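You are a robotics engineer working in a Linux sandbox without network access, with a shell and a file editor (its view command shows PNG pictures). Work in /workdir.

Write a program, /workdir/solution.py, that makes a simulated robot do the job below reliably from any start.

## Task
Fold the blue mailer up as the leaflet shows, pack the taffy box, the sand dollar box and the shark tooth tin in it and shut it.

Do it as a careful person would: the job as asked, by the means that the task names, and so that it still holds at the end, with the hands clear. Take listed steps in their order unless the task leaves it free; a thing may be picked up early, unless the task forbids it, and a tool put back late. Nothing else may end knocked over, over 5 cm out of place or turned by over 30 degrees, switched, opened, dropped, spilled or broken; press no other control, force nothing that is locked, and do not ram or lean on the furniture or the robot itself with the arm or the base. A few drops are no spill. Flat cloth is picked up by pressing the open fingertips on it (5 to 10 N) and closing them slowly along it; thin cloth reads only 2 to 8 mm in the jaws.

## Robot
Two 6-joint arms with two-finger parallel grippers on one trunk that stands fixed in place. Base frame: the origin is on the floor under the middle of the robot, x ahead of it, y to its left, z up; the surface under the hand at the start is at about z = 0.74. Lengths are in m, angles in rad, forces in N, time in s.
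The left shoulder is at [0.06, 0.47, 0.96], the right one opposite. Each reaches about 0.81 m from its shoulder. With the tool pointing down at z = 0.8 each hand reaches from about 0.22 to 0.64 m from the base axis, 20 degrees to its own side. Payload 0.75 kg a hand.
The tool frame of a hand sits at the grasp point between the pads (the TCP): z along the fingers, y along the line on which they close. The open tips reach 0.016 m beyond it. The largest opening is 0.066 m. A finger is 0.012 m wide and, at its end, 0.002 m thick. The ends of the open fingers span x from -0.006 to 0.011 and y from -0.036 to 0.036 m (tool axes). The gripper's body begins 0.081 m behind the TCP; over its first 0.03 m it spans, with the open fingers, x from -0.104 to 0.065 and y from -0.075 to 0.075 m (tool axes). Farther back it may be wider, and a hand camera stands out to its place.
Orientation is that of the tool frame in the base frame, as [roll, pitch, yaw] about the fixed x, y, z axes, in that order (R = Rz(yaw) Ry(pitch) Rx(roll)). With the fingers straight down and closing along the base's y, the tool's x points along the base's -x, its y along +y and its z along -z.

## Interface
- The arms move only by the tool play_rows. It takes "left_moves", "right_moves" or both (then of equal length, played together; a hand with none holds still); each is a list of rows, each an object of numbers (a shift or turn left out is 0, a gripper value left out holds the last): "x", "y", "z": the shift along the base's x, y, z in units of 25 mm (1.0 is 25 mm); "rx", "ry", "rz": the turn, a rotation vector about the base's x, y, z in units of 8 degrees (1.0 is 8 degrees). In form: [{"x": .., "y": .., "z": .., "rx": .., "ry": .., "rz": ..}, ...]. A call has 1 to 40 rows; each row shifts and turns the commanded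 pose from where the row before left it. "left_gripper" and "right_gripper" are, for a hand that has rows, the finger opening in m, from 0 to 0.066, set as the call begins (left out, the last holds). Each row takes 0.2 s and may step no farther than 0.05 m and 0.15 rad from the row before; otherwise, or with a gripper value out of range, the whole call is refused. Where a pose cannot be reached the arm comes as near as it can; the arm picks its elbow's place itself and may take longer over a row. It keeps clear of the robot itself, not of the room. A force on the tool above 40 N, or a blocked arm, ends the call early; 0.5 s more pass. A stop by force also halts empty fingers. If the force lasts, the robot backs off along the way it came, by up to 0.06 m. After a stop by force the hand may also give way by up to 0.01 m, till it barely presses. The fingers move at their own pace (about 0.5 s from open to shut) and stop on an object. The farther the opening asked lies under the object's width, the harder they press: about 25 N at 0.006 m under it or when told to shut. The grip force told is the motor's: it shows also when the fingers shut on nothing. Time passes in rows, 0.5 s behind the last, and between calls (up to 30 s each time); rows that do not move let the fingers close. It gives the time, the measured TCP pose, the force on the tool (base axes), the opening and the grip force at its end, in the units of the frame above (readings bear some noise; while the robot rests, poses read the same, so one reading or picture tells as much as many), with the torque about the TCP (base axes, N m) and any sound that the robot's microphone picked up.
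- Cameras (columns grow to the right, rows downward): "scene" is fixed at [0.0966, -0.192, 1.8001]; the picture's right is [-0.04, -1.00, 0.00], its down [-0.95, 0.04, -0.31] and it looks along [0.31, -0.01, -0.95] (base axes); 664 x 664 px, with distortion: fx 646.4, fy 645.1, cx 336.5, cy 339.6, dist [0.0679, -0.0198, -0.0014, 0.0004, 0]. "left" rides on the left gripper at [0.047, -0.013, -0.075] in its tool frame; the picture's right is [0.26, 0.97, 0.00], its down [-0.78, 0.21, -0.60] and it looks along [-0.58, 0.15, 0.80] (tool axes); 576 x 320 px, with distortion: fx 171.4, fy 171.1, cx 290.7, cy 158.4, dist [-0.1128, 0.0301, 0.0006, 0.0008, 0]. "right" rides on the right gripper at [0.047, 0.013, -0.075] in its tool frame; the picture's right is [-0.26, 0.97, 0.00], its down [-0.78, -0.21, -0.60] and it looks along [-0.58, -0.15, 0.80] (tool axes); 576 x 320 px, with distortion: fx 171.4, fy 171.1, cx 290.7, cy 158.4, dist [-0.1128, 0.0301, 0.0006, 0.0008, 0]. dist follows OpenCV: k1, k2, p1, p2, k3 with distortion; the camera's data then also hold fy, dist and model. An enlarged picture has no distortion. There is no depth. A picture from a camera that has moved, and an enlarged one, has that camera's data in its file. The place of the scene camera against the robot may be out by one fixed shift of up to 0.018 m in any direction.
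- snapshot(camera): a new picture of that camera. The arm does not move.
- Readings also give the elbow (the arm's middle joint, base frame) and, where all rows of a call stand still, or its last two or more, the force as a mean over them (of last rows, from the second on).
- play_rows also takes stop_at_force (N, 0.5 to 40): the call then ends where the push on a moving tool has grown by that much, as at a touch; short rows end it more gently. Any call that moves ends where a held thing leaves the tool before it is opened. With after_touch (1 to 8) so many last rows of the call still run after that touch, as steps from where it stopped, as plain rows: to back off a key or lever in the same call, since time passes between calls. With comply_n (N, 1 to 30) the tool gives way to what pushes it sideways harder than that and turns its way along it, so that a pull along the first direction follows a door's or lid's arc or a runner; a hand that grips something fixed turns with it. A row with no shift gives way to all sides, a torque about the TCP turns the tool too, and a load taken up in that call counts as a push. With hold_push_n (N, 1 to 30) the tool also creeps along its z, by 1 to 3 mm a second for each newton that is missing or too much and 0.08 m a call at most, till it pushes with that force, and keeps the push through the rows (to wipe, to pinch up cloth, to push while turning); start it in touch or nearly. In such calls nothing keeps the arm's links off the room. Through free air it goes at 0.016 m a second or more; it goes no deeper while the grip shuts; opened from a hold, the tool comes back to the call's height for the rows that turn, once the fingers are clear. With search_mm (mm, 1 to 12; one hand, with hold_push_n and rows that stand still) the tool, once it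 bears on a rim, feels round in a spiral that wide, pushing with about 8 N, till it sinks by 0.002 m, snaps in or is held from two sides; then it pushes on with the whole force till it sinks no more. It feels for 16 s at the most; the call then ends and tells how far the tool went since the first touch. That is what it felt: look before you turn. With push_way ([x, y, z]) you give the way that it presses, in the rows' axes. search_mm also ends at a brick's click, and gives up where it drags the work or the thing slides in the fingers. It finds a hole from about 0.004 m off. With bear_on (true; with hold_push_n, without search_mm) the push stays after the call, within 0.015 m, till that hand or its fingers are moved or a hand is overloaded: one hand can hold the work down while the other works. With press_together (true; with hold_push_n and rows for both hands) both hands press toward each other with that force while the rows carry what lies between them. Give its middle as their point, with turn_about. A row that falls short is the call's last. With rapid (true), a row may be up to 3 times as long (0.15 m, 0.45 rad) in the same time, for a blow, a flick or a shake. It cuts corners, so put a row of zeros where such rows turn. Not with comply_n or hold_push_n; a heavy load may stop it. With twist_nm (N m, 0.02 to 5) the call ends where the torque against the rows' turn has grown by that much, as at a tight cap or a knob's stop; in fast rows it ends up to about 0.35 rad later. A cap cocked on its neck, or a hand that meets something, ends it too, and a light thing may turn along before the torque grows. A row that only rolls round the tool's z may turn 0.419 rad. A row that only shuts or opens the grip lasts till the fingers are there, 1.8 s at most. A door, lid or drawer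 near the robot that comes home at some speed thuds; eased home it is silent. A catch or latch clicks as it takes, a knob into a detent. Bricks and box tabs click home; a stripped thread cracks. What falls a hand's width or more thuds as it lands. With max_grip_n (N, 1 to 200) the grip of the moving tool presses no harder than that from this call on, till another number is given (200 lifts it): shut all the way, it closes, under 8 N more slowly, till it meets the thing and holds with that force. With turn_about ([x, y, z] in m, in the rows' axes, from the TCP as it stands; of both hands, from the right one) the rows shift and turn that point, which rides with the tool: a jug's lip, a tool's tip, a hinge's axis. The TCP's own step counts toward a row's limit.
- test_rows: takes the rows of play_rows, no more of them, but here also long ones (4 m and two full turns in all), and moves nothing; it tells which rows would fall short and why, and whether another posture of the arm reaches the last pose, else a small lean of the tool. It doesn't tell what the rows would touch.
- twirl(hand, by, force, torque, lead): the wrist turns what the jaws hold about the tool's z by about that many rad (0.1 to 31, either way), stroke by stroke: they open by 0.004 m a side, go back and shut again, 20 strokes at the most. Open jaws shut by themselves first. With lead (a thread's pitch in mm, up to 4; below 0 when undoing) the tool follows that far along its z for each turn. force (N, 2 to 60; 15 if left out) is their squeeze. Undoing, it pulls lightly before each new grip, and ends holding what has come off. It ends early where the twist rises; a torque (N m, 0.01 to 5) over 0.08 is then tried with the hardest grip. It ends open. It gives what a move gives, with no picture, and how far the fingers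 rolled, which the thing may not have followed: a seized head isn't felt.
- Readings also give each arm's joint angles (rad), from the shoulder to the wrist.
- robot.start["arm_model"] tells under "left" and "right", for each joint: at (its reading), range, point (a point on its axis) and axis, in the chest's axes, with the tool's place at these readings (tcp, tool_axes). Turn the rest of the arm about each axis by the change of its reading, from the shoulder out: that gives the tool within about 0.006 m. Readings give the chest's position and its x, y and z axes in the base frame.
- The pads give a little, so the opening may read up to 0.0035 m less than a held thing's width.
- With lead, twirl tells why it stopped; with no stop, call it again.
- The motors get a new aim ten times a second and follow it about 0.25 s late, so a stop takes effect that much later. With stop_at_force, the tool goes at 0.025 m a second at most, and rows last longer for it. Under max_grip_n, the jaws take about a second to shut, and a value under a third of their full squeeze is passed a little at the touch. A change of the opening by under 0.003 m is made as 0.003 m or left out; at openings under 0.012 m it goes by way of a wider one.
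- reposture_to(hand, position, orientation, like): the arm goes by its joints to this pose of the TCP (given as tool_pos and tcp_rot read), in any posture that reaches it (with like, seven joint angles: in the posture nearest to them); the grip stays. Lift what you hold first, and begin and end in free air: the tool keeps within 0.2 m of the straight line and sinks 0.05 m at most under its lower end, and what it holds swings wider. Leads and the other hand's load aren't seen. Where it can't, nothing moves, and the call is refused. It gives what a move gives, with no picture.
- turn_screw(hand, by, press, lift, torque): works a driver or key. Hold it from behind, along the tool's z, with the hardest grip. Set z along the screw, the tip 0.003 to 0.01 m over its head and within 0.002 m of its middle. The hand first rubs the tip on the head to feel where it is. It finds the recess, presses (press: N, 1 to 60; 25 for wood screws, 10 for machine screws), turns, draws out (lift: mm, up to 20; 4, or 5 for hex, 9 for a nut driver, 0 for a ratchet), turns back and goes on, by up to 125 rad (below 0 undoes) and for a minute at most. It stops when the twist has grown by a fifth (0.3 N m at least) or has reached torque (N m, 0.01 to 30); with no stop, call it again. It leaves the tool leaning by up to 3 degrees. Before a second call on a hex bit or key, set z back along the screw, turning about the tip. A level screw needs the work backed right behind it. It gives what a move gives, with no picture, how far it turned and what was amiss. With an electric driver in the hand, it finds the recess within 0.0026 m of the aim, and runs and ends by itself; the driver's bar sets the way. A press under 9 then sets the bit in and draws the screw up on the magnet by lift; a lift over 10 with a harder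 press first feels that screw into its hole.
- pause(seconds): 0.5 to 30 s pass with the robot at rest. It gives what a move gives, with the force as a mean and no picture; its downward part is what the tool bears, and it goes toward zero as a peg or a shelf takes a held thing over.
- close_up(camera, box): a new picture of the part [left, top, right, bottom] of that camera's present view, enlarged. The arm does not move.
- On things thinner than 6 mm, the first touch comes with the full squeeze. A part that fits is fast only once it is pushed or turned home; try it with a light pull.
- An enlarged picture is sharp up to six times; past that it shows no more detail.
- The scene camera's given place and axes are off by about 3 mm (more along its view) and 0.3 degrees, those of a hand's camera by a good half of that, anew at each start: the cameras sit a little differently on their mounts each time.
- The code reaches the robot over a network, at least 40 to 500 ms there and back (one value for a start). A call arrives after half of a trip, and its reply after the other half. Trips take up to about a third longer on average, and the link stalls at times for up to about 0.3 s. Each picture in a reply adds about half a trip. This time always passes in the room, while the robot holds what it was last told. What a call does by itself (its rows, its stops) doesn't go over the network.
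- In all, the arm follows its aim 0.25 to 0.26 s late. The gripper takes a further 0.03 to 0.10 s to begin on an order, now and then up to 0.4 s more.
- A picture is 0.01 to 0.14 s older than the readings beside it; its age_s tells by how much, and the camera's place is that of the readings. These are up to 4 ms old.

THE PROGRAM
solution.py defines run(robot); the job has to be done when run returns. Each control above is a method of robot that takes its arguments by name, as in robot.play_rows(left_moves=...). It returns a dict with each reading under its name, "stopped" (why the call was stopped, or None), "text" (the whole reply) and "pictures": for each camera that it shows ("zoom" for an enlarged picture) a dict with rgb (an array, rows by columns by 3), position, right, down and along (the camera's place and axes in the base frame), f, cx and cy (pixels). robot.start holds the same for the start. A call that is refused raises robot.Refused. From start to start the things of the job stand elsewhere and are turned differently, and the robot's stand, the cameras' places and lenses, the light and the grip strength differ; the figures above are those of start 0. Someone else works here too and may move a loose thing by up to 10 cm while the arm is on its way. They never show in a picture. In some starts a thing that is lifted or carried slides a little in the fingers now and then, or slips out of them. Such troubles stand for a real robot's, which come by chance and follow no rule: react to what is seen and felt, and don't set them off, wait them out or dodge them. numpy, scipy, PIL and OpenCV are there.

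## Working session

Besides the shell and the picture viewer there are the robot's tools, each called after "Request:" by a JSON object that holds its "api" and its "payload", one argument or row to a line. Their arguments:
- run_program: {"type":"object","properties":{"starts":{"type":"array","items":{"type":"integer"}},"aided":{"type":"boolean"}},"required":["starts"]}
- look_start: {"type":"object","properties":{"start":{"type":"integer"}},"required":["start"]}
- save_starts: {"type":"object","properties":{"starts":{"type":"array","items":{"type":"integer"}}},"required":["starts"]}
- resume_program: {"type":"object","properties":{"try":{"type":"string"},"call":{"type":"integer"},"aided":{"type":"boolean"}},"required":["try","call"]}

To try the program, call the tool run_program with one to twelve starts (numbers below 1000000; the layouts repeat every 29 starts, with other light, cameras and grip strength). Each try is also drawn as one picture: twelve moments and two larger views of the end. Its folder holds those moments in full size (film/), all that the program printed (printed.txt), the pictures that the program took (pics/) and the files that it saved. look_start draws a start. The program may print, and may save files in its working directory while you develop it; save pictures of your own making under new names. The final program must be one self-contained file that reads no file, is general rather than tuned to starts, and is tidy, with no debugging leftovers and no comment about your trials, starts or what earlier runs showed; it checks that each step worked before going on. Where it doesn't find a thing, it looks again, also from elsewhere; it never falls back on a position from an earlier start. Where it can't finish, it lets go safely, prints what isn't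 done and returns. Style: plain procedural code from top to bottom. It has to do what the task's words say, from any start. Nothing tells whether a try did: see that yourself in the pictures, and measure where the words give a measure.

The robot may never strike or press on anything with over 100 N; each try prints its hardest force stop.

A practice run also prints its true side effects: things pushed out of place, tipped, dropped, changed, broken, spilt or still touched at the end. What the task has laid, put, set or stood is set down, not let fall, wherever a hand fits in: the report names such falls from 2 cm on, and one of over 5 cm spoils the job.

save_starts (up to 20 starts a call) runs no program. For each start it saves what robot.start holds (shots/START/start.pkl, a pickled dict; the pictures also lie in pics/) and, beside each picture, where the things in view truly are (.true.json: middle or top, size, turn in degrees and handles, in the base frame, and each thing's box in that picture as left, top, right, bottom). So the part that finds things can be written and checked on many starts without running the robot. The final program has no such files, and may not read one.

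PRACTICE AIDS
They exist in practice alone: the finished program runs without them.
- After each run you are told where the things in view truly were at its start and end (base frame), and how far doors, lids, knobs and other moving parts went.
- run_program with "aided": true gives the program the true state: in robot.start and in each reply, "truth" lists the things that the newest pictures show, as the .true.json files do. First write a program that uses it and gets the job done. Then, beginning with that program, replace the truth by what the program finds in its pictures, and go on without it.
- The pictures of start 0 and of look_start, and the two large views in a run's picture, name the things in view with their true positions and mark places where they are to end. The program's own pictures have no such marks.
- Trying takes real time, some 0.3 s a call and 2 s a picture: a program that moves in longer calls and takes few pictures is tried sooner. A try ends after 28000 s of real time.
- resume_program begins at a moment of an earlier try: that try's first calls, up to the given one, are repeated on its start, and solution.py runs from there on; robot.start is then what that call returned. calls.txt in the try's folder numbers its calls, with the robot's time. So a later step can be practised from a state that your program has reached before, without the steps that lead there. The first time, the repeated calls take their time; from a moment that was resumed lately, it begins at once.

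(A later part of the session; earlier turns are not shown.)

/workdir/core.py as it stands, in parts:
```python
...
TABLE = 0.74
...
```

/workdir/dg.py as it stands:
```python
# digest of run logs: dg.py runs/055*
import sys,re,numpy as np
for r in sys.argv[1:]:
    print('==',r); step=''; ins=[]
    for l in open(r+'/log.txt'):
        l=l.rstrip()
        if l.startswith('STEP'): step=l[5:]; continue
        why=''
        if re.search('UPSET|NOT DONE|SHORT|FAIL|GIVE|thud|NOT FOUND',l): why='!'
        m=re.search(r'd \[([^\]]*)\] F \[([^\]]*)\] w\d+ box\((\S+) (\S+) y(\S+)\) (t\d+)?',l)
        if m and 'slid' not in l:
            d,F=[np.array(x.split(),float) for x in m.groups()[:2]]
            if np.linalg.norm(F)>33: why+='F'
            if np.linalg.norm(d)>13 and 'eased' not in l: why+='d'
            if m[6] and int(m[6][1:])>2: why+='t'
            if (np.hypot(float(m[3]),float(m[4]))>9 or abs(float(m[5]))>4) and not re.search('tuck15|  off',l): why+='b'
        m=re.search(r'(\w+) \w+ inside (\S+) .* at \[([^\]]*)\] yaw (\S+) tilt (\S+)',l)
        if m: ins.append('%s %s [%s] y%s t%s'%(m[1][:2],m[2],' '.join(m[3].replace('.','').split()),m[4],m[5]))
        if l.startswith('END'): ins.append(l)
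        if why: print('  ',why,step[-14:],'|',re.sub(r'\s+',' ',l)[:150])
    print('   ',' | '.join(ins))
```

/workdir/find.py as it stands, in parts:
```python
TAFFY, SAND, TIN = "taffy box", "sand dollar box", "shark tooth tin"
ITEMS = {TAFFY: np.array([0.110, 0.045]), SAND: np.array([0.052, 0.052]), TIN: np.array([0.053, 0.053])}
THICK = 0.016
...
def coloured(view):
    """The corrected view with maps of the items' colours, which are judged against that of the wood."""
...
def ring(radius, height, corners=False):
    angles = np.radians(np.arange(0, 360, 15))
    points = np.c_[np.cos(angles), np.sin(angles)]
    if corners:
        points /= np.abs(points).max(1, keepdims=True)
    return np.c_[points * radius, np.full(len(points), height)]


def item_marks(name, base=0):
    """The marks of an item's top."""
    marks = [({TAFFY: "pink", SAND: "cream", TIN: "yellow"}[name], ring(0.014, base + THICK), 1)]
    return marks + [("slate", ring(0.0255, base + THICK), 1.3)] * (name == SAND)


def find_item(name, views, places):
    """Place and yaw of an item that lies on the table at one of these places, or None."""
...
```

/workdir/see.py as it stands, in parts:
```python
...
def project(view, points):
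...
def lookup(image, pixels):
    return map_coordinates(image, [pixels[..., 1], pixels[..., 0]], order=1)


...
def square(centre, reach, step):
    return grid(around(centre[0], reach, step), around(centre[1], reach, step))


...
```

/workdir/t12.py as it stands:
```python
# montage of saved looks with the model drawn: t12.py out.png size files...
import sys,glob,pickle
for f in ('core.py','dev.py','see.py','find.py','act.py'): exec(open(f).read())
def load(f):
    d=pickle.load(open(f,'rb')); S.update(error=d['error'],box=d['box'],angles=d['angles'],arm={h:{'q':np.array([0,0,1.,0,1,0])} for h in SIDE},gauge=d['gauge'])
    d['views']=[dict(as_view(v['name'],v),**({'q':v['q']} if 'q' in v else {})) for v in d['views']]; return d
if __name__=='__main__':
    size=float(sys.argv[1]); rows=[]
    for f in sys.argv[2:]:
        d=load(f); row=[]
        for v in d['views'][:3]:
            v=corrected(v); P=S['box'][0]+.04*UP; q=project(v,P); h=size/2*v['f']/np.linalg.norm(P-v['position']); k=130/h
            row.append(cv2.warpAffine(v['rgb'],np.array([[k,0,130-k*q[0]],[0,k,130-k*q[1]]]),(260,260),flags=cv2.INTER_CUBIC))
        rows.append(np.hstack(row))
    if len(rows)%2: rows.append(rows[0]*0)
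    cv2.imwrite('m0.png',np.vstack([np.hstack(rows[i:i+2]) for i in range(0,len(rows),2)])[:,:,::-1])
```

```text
truly, parts that move: blue mailer right inner wall turns from 90 (shut) to 0 (open) degrees: -0 at the start, -0.1 to 111.2 on the way, 89.1 at the end; blue mailer right wall top turns from 90 (shut) to 0 (open) degrees: -0 at the start, -0.6 to 98.1 on the way, 90.2 at the end; blue mailer right back ear turns from 90 (shut) to 0 (open) degrees: 0 at the start, -34.5 to 152.4 on the way, 89.4 at the end; blue mailer right outer wall turns from 90 (shut) to 0 (open) degrees: -0 at the start, -0 to 90.4 on the way, 89.5 at the end; blue mailer right lid wing turns from 90 (shut) to 0 (open) degrees: 0 at the start, 0 to 172 on the way, 98.9 at the end; blue mailer front wall turns from 90 (shut) to 0 (open) degrees: 0 at the start, 0 to 148.5 on the way, 89.3 at the end; blue mailer left front ear turns from 90 (shut) to 0 (open) degrees: -0 at the start, -34.8 to 160.8 on the way, 89.4 at the end; blue mailer right front ear turns from 90 (shut) to 0 (open) degrees: -0 at the start, -34.8 to 157.5 on the way, 89.4 at the end

start 1040: the program ran to its end; ended at 1170 s after 604 calls; force stops 0; side effects: none; picture: runs/058_start1040/film.png
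truly, at the start (base frame, m): blue mailer middle [0.274, 0.008, 0.741], turned -80.0 degrees; taffy box middle [0.453, 0.275, 0.748], turned -115.0 degrees; blue mailer inside top [0.278, 0.009, 0.743], turned -80.0 degrees; sand dollar box middle [0.388, -0.289, 0.748], turned 31.0 degrees; shark tooth tin middle [0.29, -0.278, 0.748], turned -130.0 degrees; blue mailer back wall middle [0.353, 0.023, 0.741], turned to -0.0 degrees (shut 90.0, open 0.0); blue mailer left back ear middle [0.332, 0.128, 0.741], turned to 0.0 degrees (shut 90.0, open 0.0); blue mailer lid middle [0.431, 0.037, 0.741], turned to -0.0 degrees (shut 90.0, open 0.0); blue mailer left lid wing middle [0.413, 0.133, 0.741], turned to 0.0 degrees (shut 90.0, open 0.0); blue mailer left outer wall middle [0.253, 0.123, 0.741], turned to -0.0 degrees (shut 90.0, open 0.0); blue mailer left wall top middle [0.247, 0.155, 0.741], turned to -0.0 degrees (shut 90.0, open 0.0); blue mailer right inner wall middle [0.307, -0.17, 0.741], turned to -0.0 degrees (shut 90.0, open 0.0); blue mailer right back ear middle [0.371, -0.083, 0.741], turned to 0.0 degrees (shut 90.0, open 0.0); blue mailer left inner wall middle [0.241, 0.186, 0.741], turned to -0.0 degrees (shut 90.0, open 0.0); blue mailer tuck flap middle [0.505, 0.051, 0.741], turned to -0.0 degrees (shut 90.0, open 0.0); blue mailer right wall top middle [0.301, -0.139, 0.741], turned to -0.0 degrees (shut 90.0, open 0.0)
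truly, at the end (base frame, m): blue mailer middle [0.388, -0.002, 0.742], turned -90.0 degrees; blue mailer left wall top middle [0.389, 0.083, 0.8], turned to 83.3 degrees (shut 90.0, open 0.0); blue mailer right wall top middle [0.388, -0.087, 0.799], turned to 94.9 degrees (shut 90.0, open 0.0); blue mailer left outer wall middle [0.389, 0.086, 0.771], turned to 89.6 degrees (shut 90.0, open 0.0); blue mailer left inner wall middle [0.389, 0.079, 0.772], turned to 95.9 degrees (shut 90.0, open 0.0); blue mailer left lid wing middle [0.39, 0.074, 0.776], turned to 92.5 degrees (shut 90.0, open 0.0); blue mailer right outer wall middle [0.388, -0.091, 0.771], turned to 89.5 degrees (shut 90.0, open 0.0); blue mailer right inner wall middle [0.388, -0.084, 0.771], turned to 84.3 degrees (shut 90.0, open 0.0); blue mailer right lid wing middle [0.389, -0.076, 0.776], turned to 99.2 degrees (shut 90.0, open 0.0); blue mailer right front ear middle [0.358, -0.087, 0.769], turned to 89.4 degrees (shut 90.0, open 0.0); blue mailer lid middle [0.389, -0.002, 0.797], turned to 91.5 degrees (shut 90.0, open 0.0); leaflet middle [0.686, -0.294, 0.873], turned -97.0 degrees; blue mailer back wall middle [0.439, -0.003, 0.771], turned to 91.1 degrees (shut 90.0, open 0.0); blue mailer front wall middle [0.337, -0.002, 0.77], turned to 89.3 degrees (shut 90.0, open 0.0); blue mailer tuck flap middle [0.34, -0.002, 0.769], turned to 88.1 degrees (shut 90.0, open 0.0)
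truly, parts that move: blue mailer back wall turns from 90 (shut) to 0 (open) degrees: -0 at the start, -0.1 to 150.8 on the way, 91.1 at the end; blue mailer left back ear turns from 90 (shut) to 0 (open) degrees: 0 at the start, -43.9 to 150.9 on the way, 89.5 at the end; blue mailer lid turns from 90 (shut) to 0 (open) degrees: -0 at the start, -51.7 to 91.5 on the way, 91.5 at the end; blue mailer left lid wing turns from 90 (shut) to 0 (open) degrees: 0 at the start, -27 to 161.2 on the way, 92.5 at the end; blue mailer left outer wall turns from 90 (shut) to 0 (open) degrees: -0 at the start, -0 to 90 on the way, 89.6 at the end; blue mailer left wall top turns from 90 (shut) to 0 (open) degrees: -0 at the start, -0.9 to 97.8 on the way, 83.3 at the end; blue mailer right inner wall turns from 90 (shut) to 0 (open) degrees: -0 at the start, -0.1 to 110.9 on the way, 84.3 at the end; blue mailer right back ear turns from 90 (shut) to 0 (open) degrees: 0 at the start, -43.9 to 152.3 on the way, 89.5 at the end
```

```bash
cd /workdir && python3 dg.py runs/058_* | grep -v "^   [bd] right side\|^   [bd] back wall" | cut -c1-175 | head -90
```

```text
== runs/058_start1016
   ! the front wall | NOT DONE folding the front wall
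   d utting the lid |  tuck157/114 l tip [ 20 -28 59] d [-5 13 -2] F [ 0 -2 4] w58 box(1 2 y-2) Lid=63
    ta 2.95 [-3 -1 11] y1 t0 | do 1.84 [-30 -4 27] y0 t0 | to 3.00 [29 -1 27] y-7 t0 | END 91.4 88.1
== runs/058_start1019
    ta 2.87 [-3 -2 11] y-1 t0 | do 1.24 [-29 -2 27] y0 t0 | to 3.00 [31 -2 27] y4 t0 | END 91.5 88.1
== runs/058_start1021
   ! llar box aside |  sand dollar box seen None NOT FOUND
   ! llar box aside |  sand dollar box seen None NOT FOUND
   !  the back wall | UPSET folding the back wall stopped in row 3 (right hand): the force on the tool passed its limit at 40 N (the readings are from after the stop); the 
    ta 2.95 [-2 -4 11] y0 t0 | do 1.73 [-27 -3 27] y0 t0 | to 3.00 [31 -2 27] y33 t0 | END 91.5 88.0
== runs/058_start1022
   ! ooth tin aside | UPSET setting the shark tooth tin aside shark tooth tin is not in the fingers
    ta 2.97 [0 -2 11] y0 t0 | do 1.45 [-33 -3 27] y0 t0 | to 3.00 [27 -2 27] y1 t0 | END 91.5 88.1
== runs/058_start1023
   ! hark tooth tin | UPSET packing the shark tooth tin shark tooth tin is not in the fingers
   ! hark tooth tin | UPSET packing the shark tooth tin stopped in row 10 (right hand): the held thing left the tool; the commanded pose is now the measured one
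    ta 2.81 [-2 -3 11] y0 t0 | do 1.61 [-26 -1 27] y0 t0 | to 0.00 [394 -63 8] y-11 t0 | to 0.00 [357 -50 8] y-40 t0 | to 3.00 [31 -2 27] y18 t0 | END 91.5 88.1
== runs/058_start1026
    ta 2.83 [-1 -2 11] y0 t0 | do 1.22 [-30 -2 27] y0 t0 | to 3.00 [32 -2 27] y-6 t0 | END 91.5 88.1
== runs/058_start1028
   ! the right side | NOT DONE folding the right side
   ! the right side | NOT DONE folding the right side
   ! the right side | NOT DONE folding the right side
   t the right side |  gripped l tip [ 27 -53 34] d [-3 -1 -6] F [-4 -1 2] w2 box(1 3 y0) t5
   t the right side |  carried l tip [ 28 -51 36] d [-2 1 -3] F [20 10 -6] w2 box(2 5 y0) t5
   ! the right side | NOT DONE folding the right side
   ! the right side | NOT DONE folding the right side
   ! the right side | GIVE UP folding the right side
    END -21.0 1.0
== runs/058_start1029
    ta 2.97 [0 -3 11] y0 t0 | do 1.88 [-30 -4 27] y0 t0 | to 2.86 [29 -2 27] y33 t0 | END 91.5 88.0
== runs/058_start1031
   db utting the lid |  tuck143/116 l tip [ 17 -25 83] d [-8 11 -1] F [-13 -10 4] w57 box(3 15 y-11) Tuck=116
   d utting the lid |  tuck150/116 l tip [ 17 -27 71] d [-8 11 -1] F [ 4 -1 5] w57 box(3 15 y-11) B=88 Lid=67
   d utting the lid |  tuck157/114 l tip [ 16 -29 58] d [-9 11 -4] F [ 2 -1 5] w57 box(3 15 y-11) Lid=76 Tuck=114
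   ! utting the lid | UPSET shutting the lid stopped in row 1 (right hand): the held thing left the tool; the commanded pose is now the measured one
   d utting the lid |  gripped l tip [ 34 -42 56] d [ 4 10 16] F [-4 -2 15] w17 box(4 3 y1) B=91
    ta 2.99 [-3 -3 11] y0 t0 | do 1.72 [-29 -2 27] y1 t0 | to 2.87 [29 -1 27] y-18 t0 | END 91.5 88.1
== runs/058_start1032
   !  the back wall |  LOOK 16 FAIL err(1.7 -0.2 y0.6) moved 4 mis 0.015 784 B=60(-24) Lid=-26(-2) F=72(+1) lBE=-7(+7) rBE=-6(+7)
   !  the back wall | NOT DONE folding the back wall
   !  the back wall |  LOOK 19 FAIL err(1.9 0.1 y0.5) moved 2 mis 0.0272 794 B=60(-28) Lid=-27(+2) F=72(+2) lBE=-15(+15) rBE=-14(+15)
   !  the back wall | NOT DONE folding the back wall
   !  the back wall |  LOOK 22 FAIL err(1.7 0.8 y0.5) moved 0 mis 0.0361 774 B=60(-31) Lid=-26(+5) F=72(+2) lBE=-20(+16) rBE=-19(+16)
   !  the back wall | NOT DONE folding the back wall
   d  the back wall |  held l tip [-10 8 23] d [-10 -1 -9] F [-4 9 13] w0 box(1 -0 y0) lBE=-66 rBE=-66
   !  the back wall |  LOOK 25 FAIL err(1.1 -0.0 y0.4) moved 1 mis 0.0633 734 0.0633 734 B=69(-21) Lid=-20(+12) F=72(+1) lBE=-22(+15) rBE=-21(+16)
   !  the back wall | NOT DONE folding the back wall
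   d  the back wall |  over l tip [-11 10 28] d [-11 -2 -7] F [-7 12 13] w0 box(1 -0 y0) B=150 Lid=-50 lBE=-43 rBE=-43
   d  the back wall |  more l tip [-11 7 23] d [-11 -1 -8] F [-7 11 13] w0 box(1 -0 y0) B=157 Lid=-59 lBE=-64 rBE=-64
   d  the back wall |  held l tip [-11 7 23] d [-11 -1 -9] F [-5 9 12] w0 box(1 -0 y0) lBE=-67 rBE=-67
   !  the back wall |  LOOK 28 FAIL err(2.0 0.2 y0.3) moved 1 mis 0.0694 736 0.0694 736 B=69(-21) Lid=-20(+13) F=72(+1) lBE=-23(+14) rBE=-21(+16)
   !  the back wall | NOT DONE folding the back wall
   !  the back wall | GIVE UP folding the back wall
    END -32.4 1.1
== runs/058_start1034
    ta 2.92 [0 -3 11] y0 t0 | do 1.64 [-28 -3 27] y1 t0 | to 3.00 [28 -4 27] y-26 t0 | END 91.5 88.1
== runs/058_start1040
   d the front wall |  pried r tip [-32 -81 36] d [-10 19 3] F [ 0 1 -6] w66 box(0 1 y-0) F=8
    ta 2.96 [-0 -4 11] y0 t0 | do 1.33 [-30 -2 27] y0 t0 | to 2.45 [29 -3 27] y6 t0 | END 91.5 88.1
```

```bash
cd /workdir && sed -n '/STEP folding the right side/,$p' runs/058_start1028/log.txt | head -42 | cut -c1-150; echo ======; sed -n '/STEP folding the back wall/,$p' runs/058_start1032/log.txt | head -45 | cut -c1-150
```

```text
STEP folding the right side
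  LOOK 32  err(0.2 0.2 y-0.1) moved 0 mis 0.00697 1.09e+03 
   hold l tip [-12  -5   4] d [0 0 1] F [ 6  4 20] w0 box(1 1 y-0)  
  LOOK 33  err(0.1 -0.0 y0.2) moved 2 mis 0.0116 731 
   edge r tip [208 -22   1] d [-1  0  1] F [12 -8  5] w66 box(-0 -0 y0)  
   pried r tip [191 -21  44] d [-1  1  0] F [ 8 -2 -2] w66 box(-1 -0 y-0)  rI=32 rT=14
   let go r tip [221 -20  25] d [-1  2  0] F [-1  2  4] w66 box(-1 -0 y-0)  rI=14 rT=-1
   under r tip [195 -22   3] d [-2  0  0] F [ 4 -6  5] w36 box(-1 -0 y-0)  
   up r tip [ 76 -24 100] d [ 1 -2  0] F [ 7 -7  2] w36 box(-1 -0 y-0)  rI=25 rO=85 rT=8
   off r tip [171  -1  61] d [ 1 -1 -1] F [ 4 -7  4] w48 box(-1 -0 y-0)  rI=16 rO=39 rT=1
  LOOK 34  err(0.3 0.1 y-0.1) moved 1 mis 0.0298 757 rO=38(-1) rFE=78(-9) rBE=76(-8)
   o85 r tip [96 -2 81] d [-1 -2  0] F [ 5 -7  4] w48 box(0 0 y-0)  rBE=89 rO=83
   roll102 r tip [68 -3 51] d [ 3 -3 -7] F [ 4 -5  6] w48 box(0 0 y-0)  rI=31 rO=90 rT=99
   roll130 r tip [47  0 26] d [ 4  0 -4] F [ 9 -7  5] w48 box(0 0 y-0)  rI=39
   pinch r tip [73 -1 21] d [ 0 -1 -4] F [-8  5 -2] w37 box(2 0 y1)  rI=48
   pinch r tip [77 -2 19] d [ 0 -2 -3] F [-12   8   0] w30 box(2 -1 y1)  rI=56
  STOP call 417 stopped in row 2 (right hand): the held thing left the tool; the commanded pose is now the measured one
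   pinch r tip [82 -1 18] d [0 0 0] F [ 6 -3  1] w20 box(2 -1 y1)  rI=82 rT=84
  STOP call 418 stopped in row 2 (right hand): the held thing left the tool; the commanded pose is now the measured one
  TEXT 418 heard: click
   pinch r tip [83  1 18] d [0 0 0] F [-3  2 -1] w12 box(-2 1 y1)  rI=99 rT=80
   hard r tip [83  1 18] d [0 0 0] F [0 0 0] w8 box(-2 1 y1)  
   eased r tip [84  0 17] d [-1  0  1] F [ 0  0 20] w9 box(-1 0 y1)  rT=84
   hard r tip [83  1 19] d [-2  1  2] F [0 0 0] w8 box(-1 2 y-0)  
   eased r tip [83  1 18] d [-2  1  2] F [-5  4 24] w9 box(-1 2 y-0)  rI=93 rT=87
   hard r tip [83  1 19] d [-2  1  2] F [ 0  0 -1] w8 box(-2 3 y-0)  
   eased r tip [84  0 19] d [-1  0  3] F [-5  4 23] w9 box(-1 2 y-0)  rI=90 rT=90
   hard r tip [83  2 20] d [-2  2  3] F [-2  2  0] w9 box(-2 3 y-0)  
   eased r tip [84  1 19] d [-1  1  3] F [-6  3 23] w9 box(-1 3 y-0)  
   hard r tip [84  1 20] d [-1  1  3] F [ 3 -2  0] w9 box(-1 4 y-0)  rI=87 rT=93
   eased r tip [84  1 18] d [-1  1  2] F [-3  2 24] w9 box(-1 4 y-0)  
   off r tip [ 86   1 100] d [1 1 0] F [ 0  0 -6] w40 box(-1 5 y-0)  
  LOOK 35  err(0.6 0.1 y0.1) moved 5 mis 0.005 954 rO=86(-3)
NOT DONE folding the right side
STEP folding the right side
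  LOOK 36  err(0.7 -0.0 y0.2) moved 0 mis 0.00694 849 
   hold l tip [-12  -5   4] d [0 0 1] F [ 6  4 20] w0 box(2 1 y0)  
   off r tip [169   0  61] d [-1  0 -1] F [ 3 -7  4] w48 box(2 1 y0)  
  LOOK 37  err(1.0 0.2 y-0.0) moved 1 mis 0.00783 670 rO=86(-3)
   o85 r tip [93 -3 81] d [-4 -3  0] F [ 6 -8  5] w48 box(1 0 y-0)  
   roll102 r tip [73 -5 46] d [  7  -5 -12] F [ 7 -6  3] w48 box(0 0 y-0)  
   roll130 r tip [49  1 25] d [ 6  1 -6] F [ 9 -6  3] w48 box(0 -1 y-0)  
======
STEP folding the back wall
  to turn -0 [-2. -1.  0.]
  LOOK 13  err(1.0 -0.5 y0.4) moved 0 mis 0.00244 1.27e+03 
   hold r tip [  0 -15   4] d [0 0 1] F [ 1  1 24] w0 box(2 1 y0)  
   leant r tip [ -1 -18   4] d [-1 -3  1] F [-3 -4 27] w0 box(1 -2 y0)  F=52 lFE=-7
  LOOK 14  err(1.2 -0.8 y0.4) moved 2 mis 0.000795 819 lFE=-15(-8)
   edge l tip [  0 260   2] d [0 0 2] F [-8 15  4] w66 box(1 -1 y0)  rFE=-7
   pried l tip [  1 233  95] d [ 1 -2  2] F [ 0  7 -4] w66 box(2 -1 y1)  B=8 Lid=23 Tuck=8
   let go l tip [  0 273  26] d [ 0 -1  1] F [ 2 -1  3] w66 box(1 -1 y0)  B=-0 Lid=6 Tuck=0
   under l tip [  0 246   5] d [ 0 -2  1] F [-7  4  4] w36 box(1 -1 y0)  
   up l tip [  0  91 175] d [ 0  1 -2] F [-9 11 -1] w36 box(2 -1 y1)  B=61 Lid=24
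   off l tip [  0 220 165] d [ 0 -1  2] F [10 -6 -3] w36 box(1 -1 y0)  B=26 Lid=9
  LOOK 15  err(1.2 -0.9 y0.4) moved 0 mis 0.00641 767 B=26(+0) Lid=9(-0)
   up l tip [ 1 48 59] d [ 1 -3  6] F [-5  9  7] w0 box(1 -1 y1)  B=95
   over l tip [-3 11 35] d [-3 -1  0] F [-8 15 18] w0 box(2 -4 y1)  B=140 Lid=-36 lBE=-9 rBE=-9
   holder r tip [  0 -18   4] d [ 0 -3  1] F [-1 -2  6] w0 box(2 -4 y1)  
   more l tip [-3  8 32] d [-3  0  1] F [-8 14 20] w0 box(2 -4 y1)  B=145 Lid=-44 lBE=-22 rBE=-22
   held l tip [-3  7 30] d [-3 -2 -1] F [-5  9 16] w0 box(2 -4 y1)  Lid=-48 lBE=-30 rBE=-30
   upright r tip [  0 -17   4] d [ 0 -2  1] F [-6 -9 15] w0 box(2 -3 y1)  B=84 F=71 Lid=-24 lBE=-14 lFE=-13 rBE=-14 rFE=-13
  LOOK 16 FAIL err(1.7 -0.2 y0.6) moved 4 mis 0.015 784 B=60(-24) Lid=-26(-2) F=72(+1) lBE=-7(+7) rBE=-6(+7)
NOT DONE folding the back wall
STEP folding the back wall
  to turn -0 [-3.  4.  0.]
  LOOK 17  err(1.8 -0.2 y0.6) moved 0 mis 0.0181 784 B=60(-24) lBE=-5(+8) rBE=-5(+8)
   hold r tip [  0 -16   4] d [ 0 -1  1] F [ 3  5 22] w0 box(2 1 y0)  
   leant r tip [ -1 -18   4] d [-1 -3  1] F [-2 -2 27] w0 box(1 -1 y0)  F=51 lFE=-7 rFE=-7
  LOOK 18  err(1.1 -0.3 y0.4) moved 1 mis 0.0214 891 B=81(-2) Lid=-16(+8)
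   up l tip [-6 44 59] d [-6 -7  5] F [-7  8  4] w0 box(1 -1 y1)  B=100
   over l tip [-9 11 32] d [-9 -1 -4] F [-10  15  17] w0 box(2 -2 y1)  B=145 Lid=-43 lBE=-24 rBE=-24
   holder r tip [  0 -18   4] d [ 0 -3  1] F [-5 -3  6] w0 box(2 -2 y1)  
   more l tip [-8  8 28] d [-8 -1 -3] F [-9 16 20] w0 box(2 -2 y1)  B=150 Lid=-51 lBE=-40 rBE=-40
   held l tip [-9  6 25] d [-9 -2 -6] F [-6  9 15] w0 box(2 -2 y1)  B=154 Lid=-56 lBE=-56 rBE=-56
   upright r tip [  1 -18   4] d [ 1 -3  1] F [-7 -8 15] w0 box(2 -1 y0)  B=88 F=71 Lid=-29 lBE=-29 lFE=-13 rBE=-29 rFE=-13
  LOOK 19 FAIL err(1.9 0.1 y0.5) moved 2 mis 0.0272 794 B=60(-28) Lid=-27(+2) F=72(+2) lBE=-15(+15) rBE=-14(+15)
NOT DONE folding the back wall
STEP folding the back wall
  to turn -0 [-4.  6.  0.]
  LOOK 20  err(1.9 0.1 y0.5) moved 0 mis 0.0249 789 B=62(-26) lBE=-16(+13) rBE=-14(+15)
   hold r tip [  0 -16   4] d [ 0 -1  1] F [ 7  7 26] w0 box(2 1 y0)  
   leant r tip [ -1 -18   4] d [-1 -3  1] F [-2 -3 27] w0 box(1 -1 y0)  F=50 lFE=-7 rFE=-7
  LOOK 21  err(1.1 -0.4 y0.3) moved 0 mis 0.0138 906 B=86(-2) Lid=-23(+7)
   up l tip [-7 43 59] d [-7 -8  5] F [-6  8  6] w0 box(1 -1 y1)  B=100
   over l tip [-11  10  29] d [-11  -2  -6] F [-9 13 13] w0 box(1 -1 y1)  B=149 Lid=-48 lBE=-39 rBE=-39
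   holder r tip [ -1 -18   4] d [-1 -3  1] F [-6 -6  9] w0 box(1 -1 y1)  
   more l tip [-11   7  25] d [-11  -1  -6] F [-9 13 14] w0 box(1 -1 y1)  B=155 Lid=-56 lBE=-58 rBE=-58
```

```bash
cd /workdir && cat t15.py && python3 t15.py -d runs/058_start1032/v16_look.pkl
```

```text
# re-run saved looks offline: t15.py [-d] files...   (-d draws the fit into m0.png)
from t12 import *
import types
files=[f for f in sys.argv[1:] if f!='-d']; DRAW='-d' in sys.argv; rows=[]
import t12
G=vars(t12)
for f in files:
    d=load(f); pics=d['views']; it=iter(pics); out=[]
    S['robot']=types.SimpleNamespace(T=d['truth'],n=d['n']); S['k']=int(f.split('/')[-1][1:].split('_')[0])
    G.update(wait=lambda s:0,hand_view=lambda h:next(it),scene_view=lambda *a:next(it),keep=lambda *a,**k:0,log=lambda *a:out.append(' '.join(map(str,a))))
    t=time.time(); look(d['expected'])
    if DRAW or 'FAIL' in out[0] or len(files)<12: print(f.split('/')[1],out[0],'%.1fs'%(time.time()-t))
    if DRAW:
        row=[]; poses=panel_poses(S['box'],S['angles'])
        for v in pics[:3]:
            v=corrected(v); P=S['box'][0]+S['box'][1]@(0,.03,.03); q=project(v,P); h=.28*v['f']/np.linalg.norm(P-v['position']); k=200/h
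            if v['name']!='scene': q=np.array([288,160]); k=400/576
            im=cv2.warpAffine(v['rgb'],np.array([[k,0,200-k*q[0]],[0,k,150-k*q[1]]]),(400,300),flags=cv2.INTER_CUBIC)
            for x in (project(v,placed(poses,EDGES[0],EDGES[1]))-q)*k+(200,150):
                if 0<=x[0]<400 and 0<=x[1]<300: im[int(x[1]),int(x[0])]=(255,0,0)
            row.append(im)
        rows.append(np.hstack(row))
if DRAW: cv2.imwrite('m0.png',np.vstack(rows)[:,:,::-1])
058_start1032   LOOK 16 FAIL err(1.7 -0.2 y0.6) moved 4 mis 0.015 784 B=60(-24) Lid=-26(-2) F=72(+1) lBE=-7(+7) rBE=-6(+7) 1.3s
```

View /workdir/m0.png

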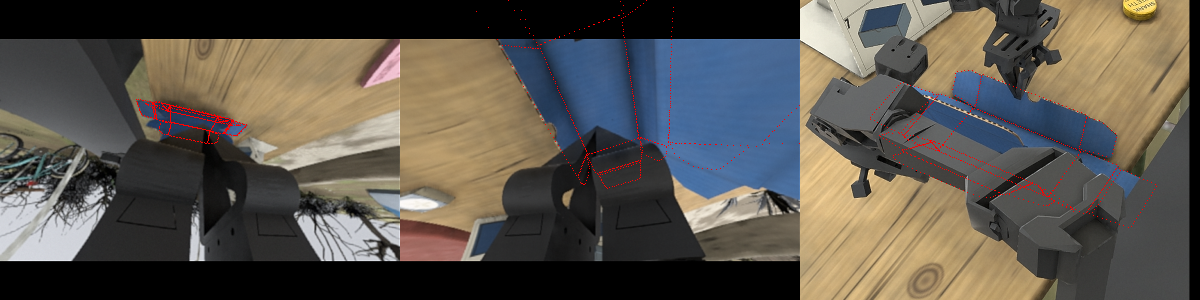

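```bash
cd /workdir && nproc; sed -n '/STEP folding the front wall/,/CKPT folding the front/p' runs/058_start1016/log.txt | cut -c1-140 | grep -v "edge\|let go\|under"; echo; grep -B7 -A12 "UPSET folding the back" runs/058_start1021/log.txt | cut -c1-140; echo; grep -B2 -A3 "NOT FOUND" runs/058_start1021/log.txt | cut -c1-140; echo;  sed -n '/STEP shutting/,$p' runs/058_start1031/log.txt | cut -c1-140
```

```text
2
STEP folding the front wall
  to turn 2 [-2. -0.  0.]
  LOOK 14  err(0.5 -0.0 y0.1) moved 0 mis 0.00412 1.36e+03 
   hold l tip [-22  31   4] d [ 0 -1  1] F [ 3 -4 23] w0 box(1 -1 y0)  
  LOOK 15  err(0.6 -0.3 y0.0) moved 1 mis 0.00521 1.09e+03 
   pried r tip [-34 -75  36] d [-12  25   2] F [ 0  1 -6] w66 box(1 2 y0)  
   over r tip [-30 -14  18] d [ -8  -4 -13] F [-4 -6  5] w36 box(1 2 y0)  
   held r tip [-29 -13  17] d [ -7  -3 -14] F [-2 -4  4] w36 box(1 2 y0)  
   back r tip [-22 -97  74] d [ 0 -2 -1] F [ 6  6 -6] w36 box(1 2 y0)  
  LOOK 16  err(0.4 0.1 y0.2) moved 2 mis 0.00313 1.87e+03 F=1(+1) lFE=-5(-5) rFE=0(-0)
NOT DONE folding the front wall
STEP folding the front wall
  to turn 2 [-3. -1.  0.]
  LOOK 17  err(0.5 -0.0 y0.1) moved 0 mis 0.00459 1.63e+03 
   hold l tip [-21  31   4] d [ 1 -1  1] F [ 4 -4 24] w0 box(1 -1 y0)  
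  LOOK 18  err(0.5 0.0 y0.1) moved 1 mis 0.00747 1.08e+03 
   pried r tip [ -21 -100   32] d [ 1  0 -2] F [  0 -12  -5] w66 box(1 0 y0)  F=32
   over r tip [-20 -14  30] d [ 2 -4 -1] F [ -6 -13  17] w35 box(1 1 y0)  F=144 lFE=-17 rFE=-17
   held r tip [-20 -12  28] d [ 2 -2 -4] F [-2 -7 13] w35 box(1 1 y0)  F=148 lFE=-31 rFE=-31
   back r tip [-23 -95  77] d [-1  0  2] F [ 6  7 -6] w36 box(1 1 y0)  F=88 lFE=-14 rFE=-14
  LOOK 19  err(0.6 0.1 y0.1) moved 1 mis 0.0107 1.65e+03 F=86(-1) lFE=-13(+2) rFE=-13(+2)
CKPT folding the front wall 237 t=401

  LOOK 18  err(0.7 0.9 y0.3) moved 0 mis 0.0251 1.26e+03 lFE=-0(+17) rFE=-1(+16)
   hold r tip [  1 -15   3] d [1 0 0] F [ 4  6 24] w0 box(1 1 y0)  
   leant r tip [  0 -17   3] d [ 0 -2  0] F [-2 -4 28] w0 box(0 -1 y0)  F=52 lFE=-7 rFE=-7
  LOOK 19  err(0.4 0.4 y0.4) moved 1 mis 0.0626 1.16e+03 0.0626 1.16e+03 
   edge l tip [  2 260   1] d [2 0 1] F [-7 10  3] w66 box(0 1 y0)  
   pried l tip [  2 234  95] d [ 2 -1  2] F [ 2  5 -4] w66 box(1 0 y-0)  B=10 Lid=21 Tuck=7
  STOP call 246 stopped in row 3 (right hand): the force on the tool passed its limit at 40 N (the readings are from after the
UPSET folding the back wall stopped in row 3 (right hand): the force on the tool passed its limit at 40 N (the readings are from after the s
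STEP folding the back wall
  LOOK 20  err(0.6 0.3 y0.3) moved 18 mis 0.0139 1.85e+03 F=71(-0) lFE=-13(+0) rFE=-13(+0)
  to turn 2 [ 2. 15.  0.]
  LOOK 21  err(0.5 0.8 y0.3) moved 0 mis 0.0193 1.54e+03 
   hold r tip [ -1 -15   3] d [-1  0  0] F [ 0  2 23] w0 box(1 1 y0)  B=-0 F=71 Lid=5 Tuck=0 lFE=-14 rFE=-14
   leant r tip [ -1 -17   3] d [-1 -2  0] F [-2 -3 26] w0 box(1 -0 y0)  F=52 lFE=-7 rFE=-7
  LOOK 22  err(0.5 0.2 y0.4) moved 0 mis 0.0555 1.17e+03 0.0555 1.17e+03 
   edge l tip [  0 256   1] d [ 0 -4  1] F [-7 10  5] w66 box(1 0 y0)  
   pried l tip [ -5 224  93] d [ -5 -11  -1] F [ 2  1 -6] w66 box(1 -0 y1)  B=15 Lid=21 Tuck=4
   let go l tip [  1 275  25] d [1 0 0] F [ 1 -1  4] w66 box(1 0 y0)  B=-0 Lid=5 Tuck=1
   under l tip [  1 245   4] d [ 1 -3  0] F [-5  3  3] w36 box(1 0 y0)  
   up l tip [ -2  92 174] d [-2  1 -4] F [-10  10  -1] w36 box(1 -0 y1)  B=62 Lid=22

CKPT setting the shark tooth tin aside 88 t=122
STEP setting the sand dollar box aside
  sand dollar box seen None NOT FOUND
  sand dollar box seen None NOT FOUND
  sand dollar box seen [0. 1. 0.] err [ 2. -0.] y0
   gripped r tip [166 297   3] d [ 1  0 -3] F [0 2 5] w51 box(0 0 y0)  
  sand dollar box seen [-2. -1.  0.] err [ 3. -1.] y0

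STEP shutting the lid
  LOOK 51  err(0.1 -0.3 y-0.1) moved 0 mis 0.088 628 0.088 628 
   holding r tip [86  2 59] d [ 4  2 -2] F [-2  3 18] w12 box(0 -0 y-0) t1 rI=84 rT=95
   lid l tip [ -5 -30  68] d [-5  2 -2] F [0 2 8] w0 box(1 -1 y-0)  Lid=84 Tuck=55
   up l tip [ -3  45 144] d [-3  1 -3] F [ -9 -11   1] w0 box(1 -1 y-0)  B=91 Lid=51
  LOOK 52  err(0.8 0.9 y-1.0) moved 2 mis 0.0257 607 Lid=54(+3) Tuck=52(-1)
   tuck144/52 l tip [ 23 -64 107] d [-2  1  0] F [4 2 5] w57 box(1 -0 y-1)  
   tuck135/76 l tip [ 22 -52 108] d [-3 -2 -4] F [-15  -8   1] w57 box(1 -0 y-1)  Tuck=73
   tuck138/90 l tip [ 22 -46  96] d [-3  2 -4] F [ 3 -2  6] w57 box(1 1 y-1)  Tuck=94
   tuck141/103 l tip [ 21 -43  86] d [-4  0 -4] F [-11 -11   3] w57 box(1 1 y-1)  Lid=57 Tuck=106
   tuck143/116 l tip [ 17 -25  83] d [-8 11 -1] F [-13 -10   4] w57 box(3 15 y-11)  Tuck=116
   tuck150/116 l tip [ 17 -27  71] d [-8 11 -1] F [ 4 -1  5] w57 box(3 15 y-11)  B=88 Lid=67
   tuck157/114 l tip [ 16 -29  58] d [-9 11 -4] F [ 2 -1  5] w57 box(3 15 y-11)  Lid=76 Tuck=114
   off l tip [ 23 -71 116] d [-2 -1 -4] F [ 0  1 -6] w57 box(3 15 y-11)  Tuck=99
  LOOK 53  err(0.4 0.2 y-0.2) moved 15 mis 0.0304 456 Lid=74(+1) Tuck=102(+2)
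   lid l tip [ -4 -36  57] d [-4 -4  0] F [-5 -4 19] w0 box(0 0 y-0)  Lid=92 Tuck=88
   up l tip [ -2 -21 105] d [-2 -3 -1] F [-2 -3 -4] w0 box(0 0 y-0)  
  STOP call 596 stopped in row 1 (right hand): the held thing left the tool; the commanded pose is now the measured one
UPSET shutting the lid stopped in row 1 (right hand): the held thing left the tool; the commanded pose is now the measured one
STEP shutting the lid
  LOOK 54  err(0.3 -0.0 y0.6) moved 1 mis 0.00329 534 Lid=87(-5) Tuck=102(+14) lW=91(-2) rW=101(+2)
  LOOK 55  err(0.9 -0.1 y0.6) moved 1 mis 0.0094 450 Tuck=102(+14)
   gripped l tip [ 34 -42  56] d [ 4 10 16] F [-4 -2 15] w17 box(4 3 y1)  B=91
   carried l tip [ 29 -40  55] d [-1 13 16] F [-18  -5  16] w3 box(6 15 y-6)  
  LOOK 56  err(0.1 0.1 y0.3) moved 19 mis 0.00185 530 Tuck=102(+14)
  LOOK 57  err(0.5 -0.2 y0.4) moved 1 mis 0.000982 446 Tuck=102(+14)
   gripped l tip [ 34 -42  55] d [ 4 10 16] F [ 8  6 18] w16 box(3 2 y1)  
   carried l tip [ 32 -41  55] d [ 2 11 16] F [ 6  4 18] w3 box(7 12 y-3)  
  LOOK 58  err(0.7 -0.3 y0.6) moved 17 mis 0.0026 525 Tuck=102(+14)
  LOOK 59  err(0.8 -0.7 y0.5) moved 0 mis 0.0343 547 Tuck=102(+14)
   holding r tip [83  1 60] d [ 1  1 -1] F [-1  4 21] w11 box(-0 -1 y0)  
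   lid l tip [ -4 -34  57] d [-4 -2  0] F [-5 -4 21] w0 box(-0 -1 y0)  
   up l tip [  0 -27  89] d [ 0 -1 -2] F [ 5  4 -6] w0 box(-0 -1 y0)  
  LOOK 60  err(-0.2 0.1 y0.5) moved 1 mis 0.00538 536 Lid=91(-1) Tuck=89(+1)
CKPT shutting the lid 663 t=1060
  LOOK 61  err(-0.1 0.2 y0.4) moved 0 mis 0.00431 537 
END 91.5 88.1
```

```bash
cd /workdir && ls runs/058_start1021/*sand* && cat t12.py | head -30 && cat > t18.py <<'E'
# item close looks: t18.py [-d] files ; prints the scores of both stages
from t12 import *
import t12
G=vars(t12); files=[f for f in sys.argv[1:] if f!='-d']; ims=[]
N={'sand':SAND,'taff':TAFFY,'shar':TIN}
bp=best_place
for f in files:
    d=load(f); name=N[f.split('_')[-1][:4]]; t=d['truth'][name]; sc=[]
    def spy(*a): r=bp(*a); sc.append(r[0]); return r
    G['best_place']=spy
    place=np.array(t['centre'])-d['gauge']; place[2]=TABLE; v=coloured(d['views'][0])
    found=find_item(name,[v],square(place,0.12,0.006))
    marks=item_marks(name)+[("wood",ring(np.linalg.norm(ITEMS[name]/2)+0.01,THICK/2),1.1)]
    at_true=[max((lookup(v[k],project(v,np.r_[p,TABLE]+pts))*w).mean() for p in square(place,.006,.003)) for k,pts,w in marks]
    if '-d' in sys.argv or not found or min(sc[0],3*sc[-1])<.55 or np.linalg.norm(found[0]-place)>.006: print(f[5:],np.round(sc,2),np.round(at_true,2),found and ((found[0]-place)[:2]*1e3).round())
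    if '-d' in sys.argv: ims.append(np.hstack([v['rgb'],np.dstack([v['cream'],v['wood'],v['slate']])*255]).astype(np.uint8))
if ims: cv2.imwrite('m0.png',np.vstack(ims)[:,:,::-1])
E
python3 t18.py -d $(ls runs/058_start1021/*sand* | head -3)
```

```text
runs/058_start1021/v04_sand.pkl
runs/058_start1021/v05_sand.pkl
runs/058_start1021/v06_sand.pkl
runs/058_start1021/v07_sand.pkl
runs/058_start1021/v51_sand.pkl
# montage of saved looks with the model drawn: t12.py out.png size files...
import sys,glob,pickle
for f in ('core.py','dev.py','see.py','find.py','act.py'): exec(open(f).read())
def load(f):
    d=pickle.load(open(f,'rb')); S.update(error=d['error'],box=d['box'],angles=d['angles'],arm={h:{'q':np.array([0,0,1.,0,1,0])} for h in SIDE},gauge=d['gauge'])
    d['views']=[dict(as_view(v['name'],v),**({'q':v['q']} if 'q' in v else {})) for v in d['views']]; return d
if __name__=='__main__':
    size=float(sys.argv[1]); rows=[]
    for f in sys.argv[2:]:
        d=load(f); row=[]
        for v in d['views'][:3]:
            v=corrected(v); P=S['box'][0]+.04*UP; q=project(v,P); h=size/2*v['f']/np.linalg.norm(P-v['position']); k=130/h
            row.append(cv2.warpAffine(v['rgb'],np.array([[k,0,130-k*q[0]],[0,k,130-k*q[1]]]),(260,260),flags=cv2.INTER_CUBIC))
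        rows.append(np.hstack(row))
    if len(rows)%2: rows.append(rows[0]*0)
    cv2.imwrite('m0.png',np.vstack([np.hstack(rows[i:i+2]) for i in range(0,len(rows),2)])[:,:,::-1])
058_start1021/v04_sand.pkl [0.02] [0.13 0.97 1.1 ] None
058_start1021/v05_sand.pkl [0.02] [0.13 0.96 1.1 ] None
058_start1021/v06_sand.pkl [0.37 0.54 0.4 ] [0.63 0.98 1.1 ] [-2.  0.]
```

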